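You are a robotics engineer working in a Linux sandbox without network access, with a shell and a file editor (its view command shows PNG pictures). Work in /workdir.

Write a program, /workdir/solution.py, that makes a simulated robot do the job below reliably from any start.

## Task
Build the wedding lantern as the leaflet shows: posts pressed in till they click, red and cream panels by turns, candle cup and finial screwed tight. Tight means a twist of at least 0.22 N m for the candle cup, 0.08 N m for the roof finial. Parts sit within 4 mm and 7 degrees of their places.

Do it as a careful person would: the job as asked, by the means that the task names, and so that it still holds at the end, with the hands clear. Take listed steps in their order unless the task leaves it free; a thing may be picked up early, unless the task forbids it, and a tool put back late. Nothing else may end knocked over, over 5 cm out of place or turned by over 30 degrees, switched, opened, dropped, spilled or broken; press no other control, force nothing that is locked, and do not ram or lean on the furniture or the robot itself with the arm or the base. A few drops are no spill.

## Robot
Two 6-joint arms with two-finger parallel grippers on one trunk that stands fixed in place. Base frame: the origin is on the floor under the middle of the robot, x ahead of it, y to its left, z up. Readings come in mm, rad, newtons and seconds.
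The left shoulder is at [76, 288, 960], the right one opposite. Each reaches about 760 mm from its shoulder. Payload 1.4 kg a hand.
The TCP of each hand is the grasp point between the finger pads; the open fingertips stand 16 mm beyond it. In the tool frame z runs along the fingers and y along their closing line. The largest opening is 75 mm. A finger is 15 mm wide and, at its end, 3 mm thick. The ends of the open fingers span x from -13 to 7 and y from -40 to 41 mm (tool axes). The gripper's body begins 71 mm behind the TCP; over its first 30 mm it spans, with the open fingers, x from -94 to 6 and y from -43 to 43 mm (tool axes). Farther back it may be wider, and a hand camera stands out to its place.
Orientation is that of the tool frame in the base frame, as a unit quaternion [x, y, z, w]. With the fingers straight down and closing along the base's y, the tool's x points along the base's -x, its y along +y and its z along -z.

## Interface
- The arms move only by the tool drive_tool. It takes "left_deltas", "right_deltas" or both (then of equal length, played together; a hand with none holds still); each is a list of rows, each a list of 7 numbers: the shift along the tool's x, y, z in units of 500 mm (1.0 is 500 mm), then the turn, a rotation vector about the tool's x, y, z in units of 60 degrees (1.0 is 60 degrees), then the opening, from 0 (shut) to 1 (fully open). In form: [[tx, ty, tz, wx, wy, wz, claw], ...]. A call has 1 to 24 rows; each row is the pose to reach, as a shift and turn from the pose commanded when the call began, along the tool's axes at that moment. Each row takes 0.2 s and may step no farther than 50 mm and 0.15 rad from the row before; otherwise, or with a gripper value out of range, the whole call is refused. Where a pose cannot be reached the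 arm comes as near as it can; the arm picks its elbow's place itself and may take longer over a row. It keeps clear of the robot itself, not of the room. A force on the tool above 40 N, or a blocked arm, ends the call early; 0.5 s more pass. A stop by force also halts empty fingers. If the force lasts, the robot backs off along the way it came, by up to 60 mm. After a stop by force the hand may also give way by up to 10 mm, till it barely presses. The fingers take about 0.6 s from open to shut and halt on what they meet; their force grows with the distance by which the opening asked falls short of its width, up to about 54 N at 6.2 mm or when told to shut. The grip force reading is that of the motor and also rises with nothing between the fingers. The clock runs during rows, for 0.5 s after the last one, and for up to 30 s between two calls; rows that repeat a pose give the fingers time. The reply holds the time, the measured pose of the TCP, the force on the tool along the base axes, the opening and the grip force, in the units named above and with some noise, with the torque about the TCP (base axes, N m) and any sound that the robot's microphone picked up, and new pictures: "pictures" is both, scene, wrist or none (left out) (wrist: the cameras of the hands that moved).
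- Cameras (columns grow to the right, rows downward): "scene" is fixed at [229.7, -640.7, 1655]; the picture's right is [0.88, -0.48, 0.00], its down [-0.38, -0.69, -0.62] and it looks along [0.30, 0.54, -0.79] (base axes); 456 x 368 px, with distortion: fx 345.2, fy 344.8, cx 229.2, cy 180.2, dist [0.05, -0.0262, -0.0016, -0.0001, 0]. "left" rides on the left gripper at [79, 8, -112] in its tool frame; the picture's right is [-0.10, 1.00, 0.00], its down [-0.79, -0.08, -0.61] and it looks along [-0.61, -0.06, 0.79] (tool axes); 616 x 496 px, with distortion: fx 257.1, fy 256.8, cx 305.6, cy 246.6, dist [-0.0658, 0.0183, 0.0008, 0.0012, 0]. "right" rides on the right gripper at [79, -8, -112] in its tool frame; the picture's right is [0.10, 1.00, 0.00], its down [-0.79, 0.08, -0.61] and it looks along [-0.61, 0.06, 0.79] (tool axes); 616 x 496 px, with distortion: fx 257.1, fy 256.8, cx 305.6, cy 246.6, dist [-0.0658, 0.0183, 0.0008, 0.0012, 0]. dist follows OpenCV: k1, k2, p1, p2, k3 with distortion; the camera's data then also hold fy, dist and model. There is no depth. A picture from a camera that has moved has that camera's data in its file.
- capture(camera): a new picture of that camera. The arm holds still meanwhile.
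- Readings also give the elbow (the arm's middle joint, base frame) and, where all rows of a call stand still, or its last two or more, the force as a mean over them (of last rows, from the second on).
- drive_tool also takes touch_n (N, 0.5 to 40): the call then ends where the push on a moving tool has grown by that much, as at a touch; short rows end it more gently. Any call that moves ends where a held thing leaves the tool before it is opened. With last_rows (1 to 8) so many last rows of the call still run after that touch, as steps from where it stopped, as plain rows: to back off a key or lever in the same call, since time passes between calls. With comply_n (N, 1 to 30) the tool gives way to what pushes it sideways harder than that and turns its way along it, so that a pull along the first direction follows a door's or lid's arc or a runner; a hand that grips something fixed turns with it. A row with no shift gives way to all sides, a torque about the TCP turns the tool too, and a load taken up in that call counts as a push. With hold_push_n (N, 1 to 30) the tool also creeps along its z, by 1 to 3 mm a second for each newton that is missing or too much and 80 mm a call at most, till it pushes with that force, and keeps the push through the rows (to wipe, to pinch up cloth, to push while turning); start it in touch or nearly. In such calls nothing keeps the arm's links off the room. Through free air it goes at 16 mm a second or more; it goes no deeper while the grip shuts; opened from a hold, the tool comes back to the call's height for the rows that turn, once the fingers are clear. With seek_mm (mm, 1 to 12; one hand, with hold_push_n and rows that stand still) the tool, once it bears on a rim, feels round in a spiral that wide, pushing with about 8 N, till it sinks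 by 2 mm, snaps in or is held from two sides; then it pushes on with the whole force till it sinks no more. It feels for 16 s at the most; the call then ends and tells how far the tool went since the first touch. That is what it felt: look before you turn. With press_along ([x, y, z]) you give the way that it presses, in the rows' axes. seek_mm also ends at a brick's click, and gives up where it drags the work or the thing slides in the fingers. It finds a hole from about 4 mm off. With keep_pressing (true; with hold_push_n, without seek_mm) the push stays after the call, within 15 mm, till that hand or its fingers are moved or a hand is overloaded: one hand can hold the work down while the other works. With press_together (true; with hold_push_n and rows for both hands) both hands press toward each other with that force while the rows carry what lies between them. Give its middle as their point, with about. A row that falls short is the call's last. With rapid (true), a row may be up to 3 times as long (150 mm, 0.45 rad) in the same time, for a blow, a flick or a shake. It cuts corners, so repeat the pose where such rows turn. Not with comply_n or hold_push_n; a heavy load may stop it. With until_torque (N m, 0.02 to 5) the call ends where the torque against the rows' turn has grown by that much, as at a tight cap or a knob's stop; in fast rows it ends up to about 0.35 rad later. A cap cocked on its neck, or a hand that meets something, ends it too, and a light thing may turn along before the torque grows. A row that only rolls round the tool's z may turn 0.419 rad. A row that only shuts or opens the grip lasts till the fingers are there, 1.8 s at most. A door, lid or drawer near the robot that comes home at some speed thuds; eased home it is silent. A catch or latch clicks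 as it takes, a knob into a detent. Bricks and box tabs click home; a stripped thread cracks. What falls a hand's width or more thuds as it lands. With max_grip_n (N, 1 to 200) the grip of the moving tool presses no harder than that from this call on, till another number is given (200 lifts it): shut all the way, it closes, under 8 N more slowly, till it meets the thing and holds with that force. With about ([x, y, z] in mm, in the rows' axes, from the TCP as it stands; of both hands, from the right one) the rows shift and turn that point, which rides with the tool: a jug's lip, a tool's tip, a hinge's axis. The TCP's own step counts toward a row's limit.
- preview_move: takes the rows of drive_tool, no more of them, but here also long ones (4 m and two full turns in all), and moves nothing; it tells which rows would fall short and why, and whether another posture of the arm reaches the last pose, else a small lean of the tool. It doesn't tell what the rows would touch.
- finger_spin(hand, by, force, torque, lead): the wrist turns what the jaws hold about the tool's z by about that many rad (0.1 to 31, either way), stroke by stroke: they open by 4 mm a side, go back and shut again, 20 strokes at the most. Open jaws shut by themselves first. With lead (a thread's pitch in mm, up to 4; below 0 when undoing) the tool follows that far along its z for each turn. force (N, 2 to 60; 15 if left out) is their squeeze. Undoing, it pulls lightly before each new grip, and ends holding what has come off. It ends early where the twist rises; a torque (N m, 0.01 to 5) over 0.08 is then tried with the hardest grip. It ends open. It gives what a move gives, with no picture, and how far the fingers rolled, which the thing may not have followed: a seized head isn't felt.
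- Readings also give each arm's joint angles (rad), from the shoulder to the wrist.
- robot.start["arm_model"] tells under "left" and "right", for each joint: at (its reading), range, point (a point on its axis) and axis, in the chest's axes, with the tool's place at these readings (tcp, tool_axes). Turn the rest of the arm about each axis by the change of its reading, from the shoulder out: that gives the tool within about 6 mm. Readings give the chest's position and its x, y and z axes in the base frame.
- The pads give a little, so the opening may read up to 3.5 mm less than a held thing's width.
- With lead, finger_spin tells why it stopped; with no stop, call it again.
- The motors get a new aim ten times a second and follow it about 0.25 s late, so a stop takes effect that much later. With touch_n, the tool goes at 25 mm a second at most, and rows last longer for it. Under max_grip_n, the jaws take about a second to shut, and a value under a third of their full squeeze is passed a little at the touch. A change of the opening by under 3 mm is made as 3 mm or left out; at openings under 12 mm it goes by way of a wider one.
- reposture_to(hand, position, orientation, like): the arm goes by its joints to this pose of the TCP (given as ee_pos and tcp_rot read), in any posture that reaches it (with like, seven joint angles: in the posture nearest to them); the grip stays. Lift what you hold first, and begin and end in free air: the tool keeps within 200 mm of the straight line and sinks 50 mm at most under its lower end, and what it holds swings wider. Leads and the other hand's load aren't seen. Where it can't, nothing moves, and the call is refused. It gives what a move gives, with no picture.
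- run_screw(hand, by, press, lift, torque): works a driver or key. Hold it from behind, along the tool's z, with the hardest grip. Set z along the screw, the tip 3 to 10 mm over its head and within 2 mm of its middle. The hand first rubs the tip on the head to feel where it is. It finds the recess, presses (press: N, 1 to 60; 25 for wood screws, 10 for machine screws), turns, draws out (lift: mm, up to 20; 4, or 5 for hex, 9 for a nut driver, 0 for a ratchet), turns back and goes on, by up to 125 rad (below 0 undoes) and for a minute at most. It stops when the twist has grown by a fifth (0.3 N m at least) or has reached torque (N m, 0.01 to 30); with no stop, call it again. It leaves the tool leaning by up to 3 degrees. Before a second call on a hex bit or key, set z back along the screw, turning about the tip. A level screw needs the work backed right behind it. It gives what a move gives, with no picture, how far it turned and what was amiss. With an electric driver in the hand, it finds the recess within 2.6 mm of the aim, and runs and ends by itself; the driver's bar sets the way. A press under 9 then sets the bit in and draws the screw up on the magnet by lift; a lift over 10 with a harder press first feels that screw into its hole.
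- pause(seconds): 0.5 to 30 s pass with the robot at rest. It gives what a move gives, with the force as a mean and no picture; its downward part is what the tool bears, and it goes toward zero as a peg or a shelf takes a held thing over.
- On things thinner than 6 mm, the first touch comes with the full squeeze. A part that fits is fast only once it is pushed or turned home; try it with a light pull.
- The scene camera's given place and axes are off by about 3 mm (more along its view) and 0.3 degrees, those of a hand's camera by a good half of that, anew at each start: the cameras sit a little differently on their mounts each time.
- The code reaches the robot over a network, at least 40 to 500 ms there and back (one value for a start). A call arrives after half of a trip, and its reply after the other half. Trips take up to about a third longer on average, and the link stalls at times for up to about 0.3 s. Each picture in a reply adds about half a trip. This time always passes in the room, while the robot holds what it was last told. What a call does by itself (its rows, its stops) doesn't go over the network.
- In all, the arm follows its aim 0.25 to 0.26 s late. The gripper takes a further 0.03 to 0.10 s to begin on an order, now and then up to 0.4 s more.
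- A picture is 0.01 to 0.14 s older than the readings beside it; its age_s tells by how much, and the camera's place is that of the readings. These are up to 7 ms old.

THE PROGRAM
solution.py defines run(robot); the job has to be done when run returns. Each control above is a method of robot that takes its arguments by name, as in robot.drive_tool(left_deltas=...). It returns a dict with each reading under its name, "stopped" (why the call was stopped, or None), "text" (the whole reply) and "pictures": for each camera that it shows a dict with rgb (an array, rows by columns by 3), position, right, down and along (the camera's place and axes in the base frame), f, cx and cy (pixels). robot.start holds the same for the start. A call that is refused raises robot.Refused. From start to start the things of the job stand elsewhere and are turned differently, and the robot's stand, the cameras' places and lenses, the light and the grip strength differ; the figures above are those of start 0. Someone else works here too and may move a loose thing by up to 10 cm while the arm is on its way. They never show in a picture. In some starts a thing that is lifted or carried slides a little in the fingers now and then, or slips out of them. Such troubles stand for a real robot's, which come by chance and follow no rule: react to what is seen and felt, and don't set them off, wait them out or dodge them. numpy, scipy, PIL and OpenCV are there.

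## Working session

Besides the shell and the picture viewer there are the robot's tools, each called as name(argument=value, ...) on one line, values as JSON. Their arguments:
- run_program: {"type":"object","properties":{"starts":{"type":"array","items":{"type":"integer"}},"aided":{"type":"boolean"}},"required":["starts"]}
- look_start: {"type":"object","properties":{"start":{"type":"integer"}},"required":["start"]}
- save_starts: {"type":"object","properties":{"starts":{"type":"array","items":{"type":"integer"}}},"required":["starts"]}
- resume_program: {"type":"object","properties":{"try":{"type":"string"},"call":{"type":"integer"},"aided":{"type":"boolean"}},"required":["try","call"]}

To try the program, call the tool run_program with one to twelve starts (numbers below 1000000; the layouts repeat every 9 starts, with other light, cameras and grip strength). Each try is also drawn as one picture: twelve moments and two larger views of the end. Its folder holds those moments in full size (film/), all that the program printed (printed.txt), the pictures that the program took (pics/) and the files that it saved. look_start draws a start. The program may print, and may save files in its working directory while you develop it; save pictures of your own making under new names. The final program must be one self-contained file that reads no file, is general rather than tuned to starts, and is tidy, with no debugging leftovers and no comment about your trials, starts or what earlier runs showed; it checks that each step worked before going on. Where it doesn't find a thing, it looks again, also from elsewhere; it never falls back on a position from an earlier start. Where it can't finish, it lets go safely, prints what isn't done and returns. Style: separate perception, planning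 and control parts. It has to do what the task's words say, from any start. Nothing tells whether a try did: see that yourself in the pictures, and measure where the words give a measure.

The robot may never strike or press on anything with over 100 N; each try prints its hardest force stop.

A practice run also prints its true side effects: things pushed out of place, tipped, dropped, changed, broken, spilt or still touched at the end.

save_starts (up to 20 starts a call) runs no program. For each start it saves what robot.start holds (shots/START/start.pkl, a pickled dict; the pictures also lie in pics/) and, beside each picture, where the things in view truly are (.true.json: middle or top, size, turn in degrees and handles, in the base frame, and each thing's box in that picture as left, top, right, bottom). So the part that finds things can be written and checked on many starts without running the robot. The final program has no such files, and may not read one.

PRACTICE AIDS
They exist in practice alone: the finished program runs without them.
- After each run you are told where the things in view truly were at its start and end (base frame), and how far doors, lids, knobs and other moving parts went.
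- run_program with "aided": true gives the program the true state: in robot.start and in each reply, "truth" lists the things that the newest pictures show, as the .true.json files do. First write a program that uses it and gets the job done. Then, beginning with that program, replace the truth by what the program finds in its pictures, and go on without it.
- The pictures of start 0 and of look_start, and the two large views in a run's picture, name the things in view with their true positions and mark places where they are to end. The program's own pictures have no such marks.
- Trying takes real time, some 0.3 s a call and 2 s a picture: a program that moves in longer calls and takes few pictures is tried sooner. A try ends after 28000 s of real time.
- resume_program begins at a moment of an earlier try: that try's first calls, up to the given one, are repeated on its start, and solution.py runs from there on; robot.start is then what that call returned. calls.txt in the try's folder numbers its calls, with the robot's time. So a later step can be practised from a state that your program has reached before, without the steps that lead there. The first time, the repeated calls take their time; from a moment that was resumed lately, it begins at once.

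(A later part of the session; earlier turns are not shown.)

```bash
cd /workdir/src; wc *.py; cat g_job.py
```

```text
   186    854   6665 a_geometry.py
   287   1777  14865 b_shapes.py
   339   1677  15603 c_belief.py
   522   3278  27575 d_vision.py
   465   3161  23849 e_planning.py
   185   1032   9509 f_control.py
   484   2581  25171 g_job.py
  2468  14360 123237 total
# ======================================================================================
# The job
# ======================================================================================

class Builder:
    """Carries out the leaflet's steps, each of which is checked and, if need be, tried again."""

    ATTEMPTS = 16

    def __init__(self, robot):
        self.robot = robot
        world = self.world = World(robot.start)
        self.hands = {side: Hand(robot, world, side) for side in SIDES}
        self.table = Table(View(world, "scene", robot.start["pictures"]["scene"]))
        self.handlings = {world.deck: DECK, world.cup: CUP, world.candle: CANDLE, world.crown: CROWN, world.roof: ROOF,
                          world.finial: FINIAL, **dict.fromkeys(world.posts, POST), **dict.fromkeys(world.panels, PANEL)}
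        self.failures = 0                   # of the present step
        self.refusals = collections.Counter()   # how often each part hasn't gone in
        self.misholds = collections.Counter()   # how often each part has lain so in the fingers that it fell short
        self.watcher = None                 # the idle hand, while its camera watches the other one

    def steps(self):
        world, step = self.world, functools.partial
        cup, finial = (world.cup, CUP, world.deck, level(z=HUB_TOP)), (world.finial, FINIAL, world.roof, level(z=ROOF_HUB_TOP))
        return [("finding the parts", self.survey),
                ("the deck", self.put_deck),
                ("the candle cup", step(self.screw_on, *cup)),
                ("the candle", step(self.install, world.candle, CANDLE, world.cup, level(z=CUP_FLOOR))),
                ("bringing the lantern within reach", self.draw_near),
                ("checking that the candle cup is tight", step(self.screw_on, *cup)),
                *[(post.name, step(self.put_post, post)) for post in world.posts],
                *[(panel.name, step(self.put_panel, index)) for index, panel in enumerate(world.panels)],
                ("the crown", step(self.install, world.crown, CROWN, world.deck, level(z=CROWN_SEAT))),
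                ("the roof", self.put_roof),
                ("the finial", step(self.screw_on, *finial))]

    def build(self):
        steps = self.steps()
        while steps and self.attempt(*steps[0]):
            steps.pop(0)
        self.let_go()
        print("Not done: " + ", ".join(name for name, _ in steps) if steps else "The lantern is built.")

    def attempt(self, name, action):
        for self.failures in range(self.ATTEMPTS):
            try:
                self.take_stock()
                action()
                return True
            except (Stuck, self.robot.Refused) as trouble:
                print(f"{name}: {trouble}")
        return False

    def take_stock(self):
        """Notes what has left the fingers, and lets go of what they hold badly or were only turning or sliding."""
        for hand in self.hands.values():
            if hand.opening == 0:
                width = hand.set_opening(0, hand.squeeze)
                if hand.load() and width < 1.5:
                    self.world.lose(hand.load())
                if not hand.load():
                    hand.set_opening(width + 16)
                if self.misholds[hand.load()] >= 2:
                    self.misholds[hand.load()] = 0
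                    self.put_back(hand.load())

    def let_go(self):
        """Puts down what the hands still hold, and takes them away."""
        for hand in self.hands.values():
            self.attempt(f"emptying the {hand.side} hand", lambda: hand.load() and self.put_back(hand.load()))
        for hand in self.hands.values():
            self.attempt(f"taking the {hand.side} hand away", lambda: hand.travel(rest_pose(hand.side)))

    def put_back(self, thing):
        """Puts a held thing into a free seat of the rack if it came from there, or else on the table."""
        how, rack = self.handlings[thing], self.world.rack
        self.make_way(self.hands[thing.parent.side])
        for other, used in self.handlings.items():
            if used is how and rack in other.haunts and other.parent is not rack:
                home = other.haunts[rack]
                back = dataclasses.replace(how, depth=RACK_TOP - home[2, 3], outside=0, rest=2)
                if can_bring(self.world, thing, back, rack.pose @ home):
                    return self.install(thing, back, rack, home)
        spots = list(plan_spots(self.world, self.table, thing, self.world.foot.place, thing.parent))
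        leans = np.outer((0, 8, -8, 15, -15), turn(Z * bearing(thing.parent.side, thing.place)) @ Y * DEG)
        self.set_aside(thing, how, (spot @ pose(turn(lean)) for lean in leans for spot in spots))

    # Finding things

    def outlooks(self, near=None):
        """Views of the table from one place after another, those nearest to a place first."""
        stands = list(OUTLOOKS)
        if near is not None:
            stands.sort(key=lambda stand: math.dist(stand[1][:3, 3], near))
        for side, tool in stands:
            hand = self.hands[side]
            with contextlib.suppress(Stuck):
                self.make_way(hand)
                hand.travel(plan_outlook(self.world, side, tool))
            yield hand.view()

    def survey(self):
        """Finds the large things roughly in the scene picture, and each small one in two views of the hands."""
        world = self.world
        view = View(world, "scene", self.robot.start["pictures"]["scene"])
        sightings = {thing: 2 * (thing.shape.radius > 50 and (thing.found or detect(view, thing))) for thing in world.loose}
        for thing in world.loose:
            thing.loosen(spread(0, 2 * bool(thing.shape.period), 14, 0))
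        for count, view in enumerate(self.outlooks(), 1):
            seen = observe(view, world.loose)
            for thing in world.loose:
                if seen.get(thing) is False:
                    world.mark(thing, False)
                    sightings[thing] = 0
                sightings[thing] += bool(seen.get(thing) if thing.found else detect(view, thing))
            if count >= 3 and min(sightings.values()) >= 2:
                return
        if not all(thing.found for thing in world.loose):
            raise Stuck("not found: " + ", ".join(thing.name for thing in world.loose if not thing.found))

    def find(self, *things):
        """Searches for those of these things that aren't where they were, and sets up those that have tipped over."""
        for thing in things:
            if not thing.found:
                self.search(thing.root)
            if thing.is_tipped:
                how = righting(thing.shape, self.handlings[thing])
                self.set_aside(thing, how, plan_righting(self.world, self.table, thing, how))
                raise Stuck(f"the {thing.name} had tipped over")

    def search(self, thing):
        """Looks for a thing, first from where the nearest hand is."""
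        last, stands_alone = thing.place, self.world.load_of(thing) == [thing] and thing in self.world.loose
        hands = sorted(self.hands.values(), key=lambda hand: math.dist(hand.arm.place, last))
        for view in itertools.chain([hands[0].view()], self.outlooks(last)):
            observe(view)
            if stands_alone and (detect(view, thing, last, (160, 160)) or detect(view, thing)) or recognise(view, thing):
                return
        raise Stuck(f"the {thing.name} isn't found")

    def give_up(self, thing):
        self.world.lose(thing)
        raise Stuck(f"the {thing.name} isn't where it was")

    def check(self, hand, thing):
        """Makes sure that a thing, and what it stands on, is still there."""
        seen = hand.look(thing)
        if seen.get(thing) is False:
            self.give_up(thing if any(map(seen.get, self.world.load_of(thing.root))) else thing.root)

    # Moving things

    def other(self, hand):
        return self.hands[SIDES[hand.side == "left"]]

    def views(self, hand):
        return [eye.view() for eye in (hand, self.watcher) if eye]

    def look(self, hand, *first):
        """The things that new pictures show where they are believed to be."""
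        return {thing for view in self.views(hand) for thing, seen in observe(view, first).items() if seen}

    def make_way(self, hand):
        other, self.watcher = self.other(hand), None
        if math.dist(other.arm.place, rest_pose(other.side)[:3, 3]) > 40:
            other.travel(rest_pose(other.side))

    def reach_for(self, hand, thing, grip, how):
        """Brings the open fingers round a thing."""
        if hand.load():
            self.put_back(hand.load())
        self.make_way(hand)
        away = how.retreat(thing.pose @ grip)
        hand.travel(shifted(thing.pose @ grip, away), opening=how.opening)
        thing.root.loosen(spread(0, 0.5 * bool(thing.root.shape.period), 1.0, 0))
        self.check(hand, thing)
        hand.learn_lag()
        if how.sideways:
            hand.settle(shifted(thing.pose @ grip, away * [0.7, 0.7, 0]))
        hand.slide(shifted(thing.pose @ grip, away / 9), 8)
        hand.look(thing)
        hand.learn_lag()
        hand.settle(thing.pose @ grip)

    def pick(self, thing, how, goal, sides=SIDES):
        """Takes a thing in a grip that suits its goal, unless a hand has it, and tells which hand."""
        if thing.is_held:
            if not self.watcher or self.failures % 4 == 0:
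                self.make_way(self.hands[thing.parent.side])
            return self.hands[thing.parent.side]
        side, grip = plan_transfer(self.world, thing, how, goal, sides)
        if side is None:
            if thing.parent is None:
                self.pass_on(thing, how, goal)
            raise Stuck(f"no grip takes the {thing.name} straight to its place")
        hand = self.hands[side]
        self.reach_for(hand, thing, grip, how)
        width = hand.set_opening(0, how.squeeze)
        if not -4.5 < width - how.width < 3:
            hand.set_opening(how.opening)
            hand.slide(shifted(hand.arm.pose, Z * RISE), 8)
            if thing.parent is None:
                self.world.lose(thing)
            raise Stuck(f"the fingers missed the {thing.name}")
        take_hold(hand.arm, thing, grip, how.rolls)
        self.misholds[thing] = 0
        hand.slide(shifted(hand.arm.pose, Z * how.lift), 6)
        return hand

    def tool_over(self, thing, how, seat):
        """The best tool pose for holding a thing well over its seat."""
        tool = plan_putting(self.world, thing, how, seat)
        if tool is None:
            self.misholds[thing] += 1
            raise Stuck(f"the place of the {thing.name} is out of reach")
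        return shifted(tool, how.approach(seat))

    def carry(self, hand, thing, how, seat):
        """Brings the held thing over its seat, and sees on the way how it now lies in the fingers."""
        tool = self.tool_over(thing, how, seat)
        if thing.shape.thin.any():
            end = thing.shape.cloud[thing.shape.cloud[:, 2] < 15]
            margins = np.vstack([apply(thing.mean, end[::4] + aside) for aside in ring(8, 0, 4)])
            tool = Room(self.world, hand.side).plain_view(tool, margins)
        hand.travel(tool, 22)
        if (how.watched or self.failures) and not self.watcher:
            stand = plan_watch(self.world, self.other(hand).side, thing, nearest_seat(thing, seat))
            if stand is not None:
                self.other(hand).travel(stand)
                self.watcher = self.other(hand)
        views = self.views(hand)
        for view in views:
            observe(view, skipped=[thing])
        if not follow_slip(views, thing):
            raise Stuck(f"the {thing.name} doesn't show in the fingers")
        tool = self.tool_over(thing, how, seat)
        if math.dist(tool[:3, 3], hand.arm.place) > 8:
            hand.travel(tool, 15)

    def line_up(self, hand, thing, base, target, slack, caught=-np.inf):
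        """Holds a thing at a pose in the base's frame, by picture after picture, unless it is so low that its thread has caught."""
        for count in range(10):
            allow_for_slip(thing, 0.05 if thing.shape.thin.any() else 0.5)
            if self.look(hand, base, thing).isdisjoint(self.world.load_of(base.root)):
                self.give_up(base.root)
            hand.learn_lag()
            tool, tip = tool_for(thing, base.pose @ target), thing.mean[:3, 3]
            if hand.miss(hand.leant(tool, tip), tip) < slack * max(1, count / 4) or (inverse(base.pose) @ thing.pose)[2, 3] < caught:
                return
            hand.settle(tool, tip)
        raise Stuck(f"the {thing.name} doesn't line up")

    def offset_in_contact(self, hand, thing, base, seat):
        """The pose of a held thing against its seat while it may bear on something."""
        with self.world.belief.on_trial():
            hand.arm.allow_for_contact()
            allow_for_slip(thing, 1.5)
            self.look(hand, base, thing)
            offset = inverse(base.pose @ seat) @ thing.pose
        return offset

    def lower(self, hand, thing, how, base, seat):
        """Lets a lined-up thing down stage by stage, and tells its pose against the seat."""
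        height = how.depth - 6
        while True:
            hand.slide(hand.leant(tool_for(thing, base.pose @ seat @ level(z=height)), thing.mean[:3, 3]), 2.5)
            offset = self.offset_in_contact(hand, thing, base, seat)
            if offset[2, 3] <= how.rest and height <= how.rest - 3.5:
                return offset
            if offset[2, 3] - height > 8 or hand.force()[2] > 8.5:
                self.refusals[thing] += 1
                raise Stuck(f"the {thing.name} doesn't go in")
            sunk = how.depth - offset[2, 3]
            height = min(max(how.rest - 4.5, offset[2, 3] - sunk ** 2 / 2), height - 3) if sunk > 3 else height - 4

    def insert(self, hand, thing, how, base, seat):
        """Lets a held thing into its seat, and tells its pose against the seat."""
        forward = (base.pose @ seat)[:3, :3].T @ np.cross(hand.arm.pose[:3, 1], Z)
        aim = seat @ level(*(forward * how.ahead + SEARCH[self.refusals[thing] % len(SEARCH)]))
        hover, caught = aim @ level(z=how.depth + how.hover), seat[2, 3] + how.rest if how.torque else -np.inf
        approach = [hover @ level(how.outside * share, 0, 2) for share in (1, 0.5) if how.outside]
        try:
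            for count, target in enumerate(approach + [hover]):
                if count:
                    hand.settle(tool_for(thing, base.pose @ target), thing.mean[:3, 3])
                self.line_up(hand, thing, base, target, how.slack if target is hover else 1.5, caught)
            return self.lower(hand, thing, how, base, aim)
        except Stuck:
            hand.trim = np.eye(4)
            hand.slide(shifted(hand.arm.pose, Z * max((base.pose @ hover)[2, 3] + 4 - thing.place[2], 0)), 3)
            hand.slide(shifted(hand.arm.pose, (base.pose @ seat)[:3, 0] * how.outside), 4)
            raise

    def bring(self, thing, how, base, seat, sides=SIDES):
        """Takes a thing into its seat; tells the hand that still holds it, and its pose against the seat."""
        hand = self.pick(thing, how, base.pose @ seat, sides)
        self.carry(hand, thing, how, base.pose @ seat)
        thing.haunts[base] = seat
        return hand, self.insert(hand, thing, how, base, seat)

    def release(self, hand, thing, how, base, where):
        """Lets go of a thing in its seat, and sees that it stays there."""
        thing.put(base, where, how.play)
        base.root.loosen(spread(0, 0.2, 0.3, 0))
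        hand.set_opening(how.opening)
        hand.slide(shifted(hand.arm.pose, Z * RISE), 8)
        views = self.views(hand)
        for view in views:
            observe(view, [base], skipped=[thing])
        if thing in self.world.panels and follow_lean(views, thing) > PANEL_PROUD:
            thing.loosen(spread(1, 2, 2, 1))
            raise Stuck(f"the {thing.name} stands proud")
        if [track(view, [thing])[thing] for view in views].count(False) == len(views) and not thing.clicked:
            self.give_up(thing)

    def install(self, thing, how, base, seat, sides=SIDES):
        self.find(base, thing)
        if not sits(thing, base, seat):
            hand, offset = self.bring(thing, how, base, seat, sides)
            self.release(hand, thing, how, base, seat @ level(yaw=nearest_alike(thing.shape, yaw_of(offset), how.keyed)))

    def pass_on(self, thing, how, goal):
        """Puts a thing where a hand can take it to its goal."""
        arm = min(self.world.arms.values(), key=lambda arm: arm.reach(goal[:3, 3]))
        spots = plan_spots(self.world, self.table, thing, self.world.foot.place, arm)
        self.set_aside(thing, how, (spot for spot in spots if plan_transfer(self.world, thing, how, goal, start=spot)[0]))

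    def set_aside(self, thing, how, spots):
        """Puts a thing down on the first of these spots that a hand can take it to."""
        spot = next((spot for spot in spots if can_bring(self.world, thing, how, spot)), None)
        if spot is None:
            self.misholds[thing] += 1
            raise Stuck(f"there is no free spot for the {thing.name}")
        hand = self.pick(thing, how, spot)
        self.carry(hand, thing, how, spot)
        hand.settle(tool_for(thing, shifted(spot, 3 * Z)), thing.mean[:3, 3])
        hand.slide(tool_for(thing, shifted(spot, -6 * Z)), 3)
        thing.put(None, level(*thing.place[:2], TABLE_Z, yaw_of(thing.pose)), spread(0.1, 2, 2, 0.2))
        self.world.mark(thing, not thing.is_tipped)
        hand.set_opening(how.opening)
        hand.slide(shifted(hand.arm.pose, Z * RISE), 8)
        hand.look(thing)

    # The leaflet's steps

    def put_deck(self):
        world = self.world
        yaw = corner_yaw(plan_site(world, self.table)) - yaw_of(world.foot.pose)
        self.install(world.deck, DECK, world.foot, level(z=FOOT_TOP, yaw=yaw))

    def draw_near(self):
        """Slides the lantern by its cup to where the arms reach all of it."""
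        world = self.world
        self.find(*world.loose)
        site = plan_site(world, self.table)
        for overturn in (1, 1.5, 1.5, 1.5):         # the cup turns a little between the pads
            lacking = wrap(corner_yaw(site) - yaw_of(world.deck.pose), np.pi / 3)
            if math.dist(site, world.foot.place) < 8 and abs(lacking) < 7 * DEG:
                break
            for thing, how in ((world.finial, FINIAL), (world.roof, ROOF), (world.crown, CROWN)):
                if thing.is_held or in_the_way(thing, world.foot.place, site):
                    self.set_aside(thing, how, plan_spots(world, self.table, thing, site, world.arms["left"]))
            self.drag(world.cup, CUP, level(*site, lacking * overturn) @ level(*-world.foot.place))

    def drag(self, handle, how, move):
        """Slides a thing over the table by one of its parts."""
        side, grip = plan_transfer(self.world, handle, how, move @ handle.pose)
        if side is None:
            raise Stuck(f"no grip reaches the {handle.name}")
        hand, thing = self.hands[side], handle.root
        self.reach_for(hand, handle, grip, how)
        reached = hand.arm.pose
        if how.sideways:
            hand.slide(scooped(reached), 8)
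        if hand.set_opening(0, how.squeeze) < 1.5:
            raise Stuck(f"the fingers missed the {handle.name}")
        in_hand = inverse(hand.arm.pose) @ thing.pose
        try:
            hand.haul(move @ hand.arm.pose, 6.0 * (thing is self.world.foot))
        finally:
            end = hand.arm.pose @ in_hand
            thing.put(None, level(*end[:2, 3], TABLE_Z, yaw_of(end)), spread(0.1, 3, 5, 0.3))
            hand.set_opening(how.opening)
        if how.sideways:
            hand.slide(move @ reached, 8)
        hand.slide(shifted(hand.arm.pose, how.retreat(hand.arm.pose)), 8)
        hand.look(*self.world.load_of(thing))

    def put_roof(self):
        roof, arm = self.world.roof, self.world.arms["left"]
        self.find(roof)
        if roof.parent is None and arm.reach(roof.place) > 700:
            self.drag(roof, EAVES, level(*turn(Z * bearing("left", roof.place)) @ X * (675 - arm.reach(roof.place))))
        self.install(roof, ROOF, self.world.crown, level(z=ROOF_SEAT))

    def put_post(self, post):
        if not post.clicked:
            self.press_in(post)
        if post.is_held:
            self.release(self.hands["right"], post, POST, self.world.deck, post.haunts[self.world.deck])

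    def press_in(self, post):
        """Presses a post into the farthest free hole within reach till it clicks."""
        deck = self.world.deck
        self.find(deck, post)
        taken = [other.place for other in self.world.posts if other.parent is deck and other is not post]
        holes = [hole for hole in map(hole_pose, range(6)) if all(math.dist((deck.pose @ hole)[:3, 3], place) > 20 for place in taken)]
        holes.sort(key=lambda hole: -self.world.arms["right"].reach((deck.pose @ hole)[:3, 3]))
        hole = next((hole for hole in holes if can_bring(self.world, post, POST, deck.pose @ hole, ["right"])), holes[0])
        hand, _ = self.bring(post, POST, deck, hole, ["right"])
        for force in (8, 15, 21, 25, 28):
            if not post.clicked:
                hand.press(hand.leant(tool_for(post, deck.pose @ hole), post.mean[:3, 3]), force, post.place)
        if not post.clicked:
            hand.slide(tool_for(post, deck.pose @ hole @ level(z=POST.depth + 8)), 3)
            raise Stuck(f"the {post.name} doesn't click")

    def put_panel(self, index):
        """Fills a slot with the first panel of its colour that the hand can take there."""
        deck, panels = self.world.deck, self.world.panels
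        slot = plan_slots(deck)[index]
        for other in range(index, index // 3 * 3 + 3) if panels[index].parent is self.world.rack else ():
            if can_bring(self.world, panels[other], PANEL, deck.pose @ slot, ["right"]):
                panels[index], panels[other] = panels[other], panels[index]
                break
        self.install(panels[index], PANEL, deck, slot, ["right"])

    def screw_on(self, thing, how, base, seat):
        """Sets a part on its thread with a short turn backward, unless it is there, and tightens it."""
        self.find(base, thing)
        if thing.parent is not base:
            hand, offset = self.bring(thing, how, base, seat)
            axis, pressed = (base.pose @ seat)[:3, 3], shifted(hand.arm.pose, -Z)
            with contextlib.suppress(Stuck):
                hand.sweep([level(*axis, -angle) @ level(*-axis) @ pressed for angle in np.arange(5, 35, 5) * DEG])
            self.release(hand, thing, how, base, seat @ level(z=offset[2, 3]))
        hand = self.tighten(thing, how, seat)
        thing.put(base, seat, spread(0.2, 0, 0.2, 0.2))
        base.root.loosen(spread(0, 4, 3, 0))
        hand.slide(shifted(hand.arm.pose, Z * RISE), 8)
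        if hand.look(base, thing).get(base) is False:
            self.world.lose(base.root)

    def tighten(self, thing, how, seat):
        """Turns a part in quick strokes while it is well over its seat, then slowly till it is tight; tells the hand."""
        side, first, last, pitch = plan_stroke(self.world, thing, how)
        hand, middle, fall = self.hands[side], (first + last) / 2, how.lead * (first - last) / (2 * np.pi)

        def grips(start, end, step=7.9 * DEG, sunk=0.0):
            headings = np.linspace(start, end, int(np.ceil(abs(end - start) / step)) + 1)
            return [grip_pose(thing.place + Z * (how.height - sunk), heading, pitch) for heading in headings]

        self.reach_for(hand, thing, inverse(thing.pose) @ grips(middle, middle)[0], how)
        hand.sweep(grips(middle, first))
        start = left = (thing.mean - seat)[2, 3]
        for count in range(int(how.depth / fall) + 12):
            if left > 1.2:
                resisted = hand.stroke(grips(first, last, sunk=1.0)[1:], how.torque)
                left = 0.0 if resisted else left - fall
                if count % 2 == 0 and left > 1.2:
                    continue
            else:
                hand.set_opening(0)
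                tight = hand.wind(grips(first, last, 5 * DEG, 1.0)[1:], how.torque)
                hand.set_opening(how.opening)
                if tight:
                    hand.slide(grips(middle, middle)[0], 30)
                    return hand
                hand.sweep(grips(last, first))
            thing.loosen(spread(0.1, 0, 0.1, 0.4))
            thing.root.loosen(spread(0, 2, 2.5, 0))
            hand.look(thing.parent, thing)
            hand.learn_lag()
            hand.settle(grips(first, first)[0])
            height = (thing.mean - seat)[2, 3]
            left = min(left, height)
            if count * fall > 4 and start - height < 0.5:
                thing.attach(None)
                raise Stuck(f"the thread of the {thing.name} doesn't catch")
        raise Stuck(f"the {thing.name} doesn't get tight")


def run(robot):
    Builder(robot).build()
```

```bash
cd /workdir/runs/035_start87; ls; cat printed.txt | cut -c1-200 | tail -30; tail -30 log.txt | cut -c1-200; tail -5 calls.txt | cut -c1-200
```

```text
cp_s0.pkl
cp_s1.pkl
cp_s2.pkl
cp_s3.pkl
log.txt
looks
pics
printed.txt
solution.py
FAILED bringing the lantern within reach
     miss 0.46 [-0.2 0.9 -1.9 | -0.4 0.2 -20.1] slack -0.15
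  look #216 right candle cup True n74 a0.92 d[-0.4  0.2 -0.3] candle True n33 a0.91 d[-0.1 -0.1  0.1] seen 4 missed [] 0.2s
     offset [-0.3 0.4 9.4 | -0.5 -0.2 -20.1] [-0.2  0.1  0.7]
  look #218 right candle cup True n76 a0.96 d[-0.2  0.3 -0.3] candle True n29 a0.83 d[-0.2 -0.2  0. ] seen 4 missed [] 0.2s
     offset [0.8 -0.6 1.8 | -0.6 -0.5 -20.4] [0.6 1.3 3.8]
  look #221 right candle cup True n73 a0.92 d[-0.5  1.4  0.5] seen 3 missed [] 0.2s
== checkpoint s3 call 221 t 79.1 344.7
   cpu 2.4 08:17:08
STEP bringing the lantern within reach
  look #225 right finial True n48 a1.00 d[-1.2 -1.8 -0.7] seen 7 missed [] 0.3s
  look #227 right finial True n46 a0.97 d[-0.3  0.6 -0.1] seen 7 missed [] 0.2s
   width 23.8 #229
   #231 drive_tool stopped in row 6 (right hand): the held thing left the tool; the commanded pose is now the measured one []
bringing the lantern within reach: stopped in row 6 (right hand): the held thing left the tool; the commanded pose is now the measured one
   width 0.0 #232
  look #234 right seen 7 missed [] 0.3s
   confirmed finial 0 None [575.0 -214.2 740.0 | 0.0 0.0 0.0]
bringing the lantern within reach: there is no free spot for the finial
bringing the lantern within reach: there is no free spot for the finial
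bringing the lantern within reach: there is no free spot for the finial
bringing the lantern within reach: there is no free spot for the finial
bringing the lantern within reach: there is no free spot for the finial
bringing the lantern within reach: there is no free spot for the finial
bringing the lantern within reach: there is no free spot for the finial
bringing the lantern within reach: there is no free spot for the finial
bringing the lantern within reach: there is no free spot for the finial
bringing the lantern within reach: there is no free spot for the finial
bringing the lantern within reach: there is no free spot for the finial
FAILED bringing the lantern within reach
STEP endtail: cannot open 'calls.txt' for reading: No such file or directory
```

```bash
cd /workdir/src; cat f_control.py; cat ../dev/build.py
```

```text
# ======================================================================================
# Control
# ======================================================================================

class Halted(Stuck):
    """The robot ended a move early."""


class Hand:
    """Moves one arm to true poses."""

    FRICTION = 0.08                         # the twist that the wrist shows when it turns freely, in N m

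    def __init__(self, robot, world, side):
        self.robot, self.world, self.side, self.arm = robot, world, side, world.arms[side]
        self.aim = self.arm.reading         # the pose last commanded, in the readings' terms
        self.trim = np.eye(4)               # how far the command has to lie beyond the wanted reading
        self.aim_is_sure = False
        self.opening, self.squeeze = self.arm.width, 200.0
        self.reply = robot.start

    def call(self, control, **arguments):
        self.reply = control(**arguments)
        if "snap" in self.reply["text"] and self.load():
            self.load().clicked = True
        self.world.read(self.reply)
        return self.reply

    def drive(self, aims, **options):
        """Plays commanded poses as rows, with the present opening of the fingers."""
        rows, claw = [], float(np.clip(self.opening / FULL_OPENING, 0, 1))
        for aim in aims:
            last = rows[-1] if rows else self.aim
            step = inverse(last) @ aim
            count = int(max(np.linalg.norm(step[:3, 3]) / 45, np.linalg.norm(turn_vector(step)) / 0.14)) + 1
            rows += [between(last, aim, (index + 1) / count) for index in range(count)]
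        for first in range(0, len(rows), 24):
            steps = [inverse(self.aim) @ row for row in rows[first:first + 24]]
            deltas = [[*map(float, step[:3, 3] / 500), *map(float, turn_vector(step) / (60 * DEG)), claw] for step in steps]
            self.call(self.robot.drive_tool, **{f"{self.side}_deltas": deltas}, **options)
            self.aim = rows[first:first + 24][-1]
            if self.reply["stopped"] or "out of reach" in self.reply["text"]:
                self.aim, self.trim, self.aim_is_sure = self.arm.reading, np.eye(4), False
                raise Halted(self.reply["stopped"] or "the arm fell short")

    def regain_aim(self):
        """Commands the present pose outright, since rows only add to a command that a stop has changed."""
        if not self.aim_is_sure:
            self.aim, self.trim, self.aim_is_sure = self.arm.reading, np.eye(4), True
            self.call(self.robot.reposture_to, hand=self.side, position=self.aim[:3, 3].tolist(),
                      orientation=Rotation.from_matrix(self.aim[:3, :3]).as_quat().tolist(),
                      like=list(self.reply[f"{self.side}_joint angles"]))

    def reading_for(self, target):
        angles = self.arm.angles_for(target)
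        if joint_margin(angles) < -0.02:
            raise Stuck("a place is out of reach")
        return tool_pose(self.side, angles)

    def slide(self, target, step=12.0, **options):
        """Goes straight to a true pose."""
        goal = self.reading_for(target) @ self.trim
        way = inverse(self.aim) @ goal
        count = int(max(np.linalg.norm(way[:3, 3]), 250 * np.linalg.norm(turn_vector(way))) / step) + 1
        self.drive([between(self.aim, goal, (index + 1) / count) for index in range(count)], **options)

    def travel(self, target, step=30.0, opening=None):
        """Goes to a true pose round all that is in the way; the fingers change their opening in free air."""
        self.regain_aim()
        room = Room(self.world, self.side)
        if opening is not None and abs(opening - self.opening) > 3:
            widths = np.linspace(self.opening, opening, 4)
            if any(room.clearance(self.arm.angles, width) < 6 for width in widths):
                for angles in room.via_points([self.arm.pose]):
                    if all(room.clearance(angles, width) > 10 for width in widths):
                        self.follow(room.route(angles, self.arm.width), step)
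                        break
            self.set_opening(opening)
        self.follow(room.route(self.arm.angles_for(target), self.arm.width), step)
        self.learn_lag()

    def follow(self, way, step):
        """Plays a list of joint angles, easing in and out of each leg."""
        self.trim, aims = np.eye(4), []
        for start, end in zip(way, way[1:]):
            leg = inverse(tool_pose(self.side, start)) @ tool_pose(self.side, end)
            length = max(np.linalg.norm(leg[:3, 3]), 250 * np.linalg.norm(turn_vector(leg)))
            shares = np.linspace(0, np.pi, int(1.4 * length / step) + 3)[1:]
            aims += [tool_pose(self.side, start + (end - start) * (1 - np.cos(share)) / 2) for share in shares]
        self.drive(aims)

    def leant(self, target, point):
        """The target, leant a little about a point on the tool if that spares the first joint a move."""
        wrist, pivot = apply(target, -TCP_FROM_WRIST), apply(target, point)
        across = turn(Z * bearing(self.side, wrist)) @ Y
        lever = wrist - pivot
        angle = (apply(self.arm.pose, -TCP_FROM_WRIST) - wrist) @ across / np.linalg.norm(np.cross(lever, across))
        if abs(angle) > 0.9 * DEG:
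            return target
        return level(*pivot) @ pose(turn(unit(np.cross(lever, across)) * angle)) @ level(*-pivot) @ target

    def learn_lag(self):
        """Averages how far the tool rests off its command; it hunts round that place."""
        self.trim = between(self.trim, inverse(self.arm.reading) @ self.aim, 0.3)

    def miss(self, target, point):
        """How far the command would have to move a point on the tool to reach a true pose; height counts less."""
        aim = self.reading_for(target) @ self.trim
        turned = np.linalg.norm(turn_vector(inverse(aim) @ self.aim))
        return max(np.linalg.norm((apply(aim, point) - apply(self.aim, point)) * [1, 1, 0.3]), turned / DEG * 0.7)

    def settle(self, target, point=np.zeros(3)):
        """Makes a small, exact move in free air."""
        self.slide(self.leant(target, point), 4)
        self.learn_lag()

    def press(self, target, force, point):
        """Goes to a true pose while it pushes down at a point of the room with a growing force, and lets up."""
        start, end = self.aim, self.reading_for(target) @ self.trim
        shares = np.linspace(0, 1, int(force / 4) + 3)
        loads = [pushing(self.side, between(start, end, share), -Z * force * share, point) for share in shares]
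        try:
            self.drive(loads[1:] + loads[-1:] * 2)
            self.drive([pushing(self.side, end, -Z * force * share, point) for share in shares[-2::-1]])
        except Halted:
            self.drive([end])

    def haul(self, target, force):
        """Slides a thing that the fingers hold to a true pose, pulling and lifting with a force."""
        start = self.arm.pose
        way = (target - start)[:3, 3]
        readings = [self.reading_for(between(start, target, share))
                    for share in np.linspace(0, 1, int(np.linalg.norm(way) / 6) + 4)]
        self.drive([pushing(self.side, reading, force * (unit(way) + Z), reading[:3, 3]) for reading in readings])
        self.drive([between(self.aim, readings[-1], share) for share in (0.5, 1)])
        self.trim = np.eye(4)

    def sweep(self, targets):
        """Goes through a row of true poses that lie close together."""
        self.drive([self.reading_for(target) @ self.trim for target in targets])

    def stroke(self, targets, torque):
        """Shuts the open fingers, turns them through true poses and comes back open; tells whether it met a torque."""
        aims = [self.aim] + [self.reading_for(target) @ self.trim for target in targets]
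        opening, self.opening = self.opening, 0
        self.drive(aims, max_grip_n=200)
        resisted, self.opening = self.twist() > torque + self.FRICTION, opening
        self.drive(aims[::-1])
        return resisted

    def wind(self, targets, torque):
        """Turns something clockwise pose by pose, and tells whether it came to resist with a torque."""
        for target in targets:
            self.sweep([target])
            if self.twist() > torque + self.FRICTION:
                return True
        return False

    def twist(self):
        """The torque about the upright with which the hand turns something clockwise."""
        lag = turn_vector(self.arm.reading @ inverse(self.aim))[2]
        return (0.8 * STIFFNESS[5] * lag + self.reply[f"{self.side}_moment"][2]) / 2

    def set_opening(self, opening, squeeze=200.0):
        self.opening, self.squeeze = opening, squeeze
        self.drive([self.aim], max_grip_n=squeeze)
        return self.arm.width

    def load(self):
        """The thing that the fingers are believed to hold, if any."""
        return next((thing for thing in self.world.things if thing.parent is self.arm), None)

    def force(self):
        return np.array(self.reply[f"{self.side}_wrist_force"])

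    def view(self, camera=None):
        """A new picture of this hand's camera or of the scene, with the arm at rest."""
        self.drive([self.aim], pictures="scene" if camera else "wrist")
        return View(self.world, camera or self.side, self.reply["pictures"][camera or self.side])

    def look(self, *first):
        """Which things a new picture shows where they are believed to be."""
        return observe(self.view(), first)


import glob,sys,os
def source(): return ''.join(open(f).read() for f in sorted(glob.glob('/workdir/src/*.py'))).rstrip()+'\n'
if __name__=='__main__':
    s=source(); open('/workdir/dev/sol.py','w').write(s)
    if len(sys.argv)>1:
        if sys.argv[1]!='final': s='import os; os.environ["OMP_NUM_THREADS"] = os.environ["OPENBLAS_NUM_THREADS"] = "1"; '+s+''.join('\n\n'+open('/workdir/dev/'+f+'.py').read() for f in sys.argv[1:])
        open('/workdir/solution.py','w').write(s)
```

```bash
cd /workdir/dev; ls ../runs/035_start87/looks | tail -5; ls ../runs/035_start87/pics | tail -5; cat show.py | head -40; cat x.py; cat harness.py
```

```text
0212.pkl
0214.pkl
0216.pkl
0218.pkl
0221.pkl
264_right.png
266_right.json
266_right.png
274_right.json
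274_right.png
from util import *
import argparse
a=argparse.ArgumentParser(); a.add_argument('run'); a.add_argument('n',nargs='+',type=int); a.add_argument('-c',type=int,default=2); a.add_argument('-s',type=float,default=1.25); a.add_argument('-k',type=int,nargs=4); a.add_argument('-r',action='store_true'); a.add_argument('-p',action='store_true'); a.add_argument('-z'); a.add_argument('-w',type=int,default=100); a.add_argument('-g',type=float,default=.8)
a=a.parse_args(); L=load(a.run); ims=[]
for n in a.n:
    v=at(L,n,a.r)
    if a.r: print(n,{t.name:s for t,s in v.seen.items() if s is not None})
    if a.p: Outline.__len__=lambda s:0
    im=overlay(v,scale=a.s,gamma=a.g); k=a.k
    if a.z:
        nm,_,z=a.z.partition('@'); t=[t for t in v.world.things if t.name.startswith(nm)][0]; c=v.pixels(apply(t.pose,t.shape.middle if not z else Z*float(z)))
        if v.name!='scene': c=np.array([615,495])-c
        k=np.maximum([c[0]-a.w,c[1]-a.w,c[0]+a.w,c[1]+a.w],0)
    if k is not None: x0,y0,x1,y1=(np.array(k)*a.s).astype(int); im=im[y0:y1,x0:x1].copy()
    ims.append(label(im,n))
grid(ims,a.c)
def script(robot):
    b = begin(robot); w = b.world
    b.ATTEMPTS = 12
    go(b)
    b.ATTEMPTS = 6; print('STEP end')
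    b.let_go()
# ---------------------------------------------------------------- development harness
import pickle, time, os, glob, traceback, re as _re
np.set_printoptions(precision=1, suppress=True, linewidth=200)
import builtins
cv2.setNumThreads(1)
_LOG = open('log.txt', 'w')
def print(*a): builtins.print(*a, file=_LOG, flush=True)
class Rec:
    def __init__(s, robot): s.r = robot; s.start = robot.start; s.Refused = robot.Refused; s.n = 0; s.calls = []; s.truth = {}; s.verbose = False
    def __getattr__(s, k):
        f = getattr(s.r, k)
        def g(**a):
            r = f(**a); s.n += 1; s.last = r
            s.calls.append((k, a, {x: y for x, y in r.items() if x != 'pictures'}))
            extra = [l for l in r['text'].split('\n') if not _re.match(r'(time_s|left_|right_|chest|left joints|right joints|stops so far|stopped in row)', l)]
            if (extra and k != 'capture') or r['stopped']: print('   #%d' % s.n, k, r['stopped'], extra)
            return r
        return g
LOOKS = []
def snapshot(w):
    fr = w.belief.frames
    return dict(P=w.belief.covariance.astype(np.float64).copy(), means=w.belief.means(), parents=[fr.index(f.parent) if f.parent else None for f in fr],
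                found=[t.found for t in w.things], shapes=[t.postures.index(t.shape) for t in w.things], arms={k: (a.reading, a.angles, a.width) for k, a in w.arms.items()})
def restore(w, s):
    fr = w.belief.frames
    if len(s['P']) != len(w.belief.covariance):
        keep = np.concatenate([f.slots[:len(m)] if m.ndim == 1 else f.slots for f, m in zip(fr, s['means'])]); w.belief.covariance[np.ix_(keep, keep)] = s['P']
        w.belief.restore([np.r_[m, f.mean[len(m):]] if m.ndim == 1 else m for f, m in zip(fr, s['means'])])
    else: w.belief.covariance = s['P'].copy(); w.belief.restore(s['means'])
    for f, p in zip(fr, s['parents']): f.parent = None if p is None else fr[p]
    for t, f in zip(w.things, s['found']): t.found = f
    for t, k in zip(w.things, s.get('shapes', [0] * 30)): t.shape = t.postures[k]
    for k, a in w.arms.items(): a.reading, a.angles, a.width = s['arms'][k]; a.motor = a.angles[0]; a.cached = None, None
def rel(T): return '[%.1f %.1f %.1f | %.1f %.1f %.1f]' % (*T[:3, 3], *(turn_vector(T) / DEG))
_observe, _view = observe, Hand.view
def _v(self, camera=None):
    v = _view(self, camera); name = v.name; r = REC.last; v.n = REC.n
    flush(); LOOKS.append(dict(n=REC.n, name=name, pic=r['pictures'][name], snap=snapshot(self.world), truth=r.get('truth'))); return v
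Hand.view = _v
def observe(view, first=(), skipped=()):
    t0 = time.process_time(); before = {t: inverse(view.camera.pose) @ t.pose for t in first}
    snap = snapshot(view.world); seen = _observe(view, first, skipped); o = ''
    for t in first:
        ol = Outline(view, t)
        if len(ol): ol.search(2)
        d = (inverse(view.camera.pose) @ t.pose - before[t])[:3, 3]
        o += ' %s %s n%d a%.2f d%s' % (t.name, seen.get(t), len(ol), ol.agreement() if len(ol) else 0, view.camera.pose[:3, :3] @ d)
    print('  look #%d %s%s seen %d missed %s %.1fs' % (getattr(view, 'n', 0), view.name, o, sum(x is True for x in seen.values()), [t.name for t, x in seen.items() if x is False], time.process_time() - t0))
    for l in LOOKS:
        if l['n'] == getattr(view, 'n', 0): l['first'] = [t.name for t in first]; l['skipped'] = [t.name for t in skipped]; l['after'] = view.world.belief.means(); l['snap'] = snap
    return seen
def checkpoint(b, name):
    print('== checkpoint', name, 'call', REC.n, 't', b.hands['left'].reply['time_s'], b.hands['right'].reply['time_s'])
    pickle.dump(dict(snap=snapshot(b.world), hands={k: (h.aim, h.trim, h.opening) for k, h in b.hands.items()}, n=REC.n, extra={k: (v.__dict__ if k == 'table' and v else v) for k, v in b.__dict__.items() if k not in ('robot', 'world', 'hands', 'eyes', 'watcher', 'refusals', 'handlings', 'misholds')}, start=START), open('cp_%s.pkl' % name, 'wb'))
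def begin(robot, resume=None):
    global REC, START
    REC = Rec(robot); START = robot.start; LOOKS.clear()
    if resume:
        c = pickle.load(open(glob.glob('/workdir/runs/%03d_*/cp_%s.pkl' % resume)[0], 'rb')); START = REC.start = c['start']; REC.n = c['n']; REC.last = robot.start
    b = Builder(REC)
    if resume:
        restore(b.world, c['snap']); b.__dict__.update({k: v for k, v in c['extra'].items() if k != 'table'})
        for k, h in b.hands.items(): h.aim, h.trim, h.opening = c['hands'][k]; h.reply = robot.start; h.aim_is_sure = True
    return b
def flush(keep=2):
    os.makedirs('looks', exist_ok=True)
    while len(LOOKS) > keep:
        l = LOOKS.pop(0); l['snap']['P'] = l['snap']['P'].astype(np.float32); l['pic'] = dict(l['pic'], rgb=cv2.imencode('.png', np.asarray(l['pic']['rgb'], np.uint8))[1])
        pickle.dump(l, open('looks/%04d.pkl' % l['n'], 'wb'))
def finish():
    flush(0); pickle.dump(dict(start=START, calls=REC.calls), open('log.pkl', 'wb'))
def run(robot):
    try: script(robot)
    except Exception: print(traceback.format_exc()); builtins.print(traceback.format_exc()[-600:])
    finish()
def tr(h, *names): return [(t['name'], t['centre'], t['yaw'], t['tilt']) for t in h.reply.get('truth', []) if any(n in t['name'] for n in names)]
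def go(b, first=None, last=None):
    steps = b.steps(); names = [n for n, _ in steps]
    for k in range(names.index(first) if first else 0, names.index(last) + 1 if last else len(steps)):
        print('STEP', names[k]); t0 = time.process_time()
        if not b.attempt(*steps[k]): print('FAILED', names[k]); builtins.print('FAILED', names[k]); return False
        checkpoint(b, 's%d' % k); print('   cpu %.1f' % (time.process_time() - t0), time.strftime('%H:%M:%S'))
    return True
import sys as _sys
def _wrap(owner, name, after):
    f = owner[name] if isinstance(owner, dict) else getattr(owner, name)
    def g(*a, **k):
        r = f(*a, **k); after(r, _sys._getframe(1).f_locals, *a); return r
    owner.__setitem__(name, g) if isinstance(owner, dict) else setattr(owner, name, g)
_wrap(Hand, 'miss', lambda r, l, h, *a: print("     miss %.2f" % r, rel(inverse(l['base'].pose @ l['target']) @ l['thing'].pose), "slack %.2f" % (h.arm.mean[25] / DEG)))
_wrap(Builder, 'offset_in_contact', lambda r, l, b, h, *a: print("     offset", rel(r), h.force()))
_wrap(globals(), 'follow_slip', lambda r, l, v, t: print("     held", r, rel(t.mean), t.parent.width))
_wrap(globals(), 'best_match', lambda r, l, v, t, *a: print("     match", rel(inverse(t.pose) @ r)))
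_wrap(globals(), 'follow_lean', lambda r, l, v, t: print("     placed", r, rel(inverse(l['where']) @ t.mean)))
_wrap(globals(), 'plan_stroke', lambda r, l, *a: print("   stroke", r[0], round((r[1] - r[2]) / DEG), round(r[3] / DEG)))
_wrap(globals(), 'confirm', lambda r, l, v, ts, p, m, d: r and print("   confirmed", ts[0].name, ts[0].postures.index(ts[0].shape), p and p.name, rel(ts[0].mean)))
_wrap(Hand, 'twist', lambda r, l, h: print("      %stwist %.2f" % ('quick' * ('aims' in l), r), h.reply[f"{h.side}_moment"], h.force()))
_wrap(Hand, 'look', lambda r, l, h, *a: 'fall' in l and print("   height %.2f left %.2f" % ((inverse(l['seat']) @ l['thing'].mean)[2, 3], l['left']), rel(l['thing'].parent.pose)))
_wrap(Hand, 'set_opening', lambda r, l, h, o, *a: o == 0 and print("   width", r, '#%d' % REC.n))
```

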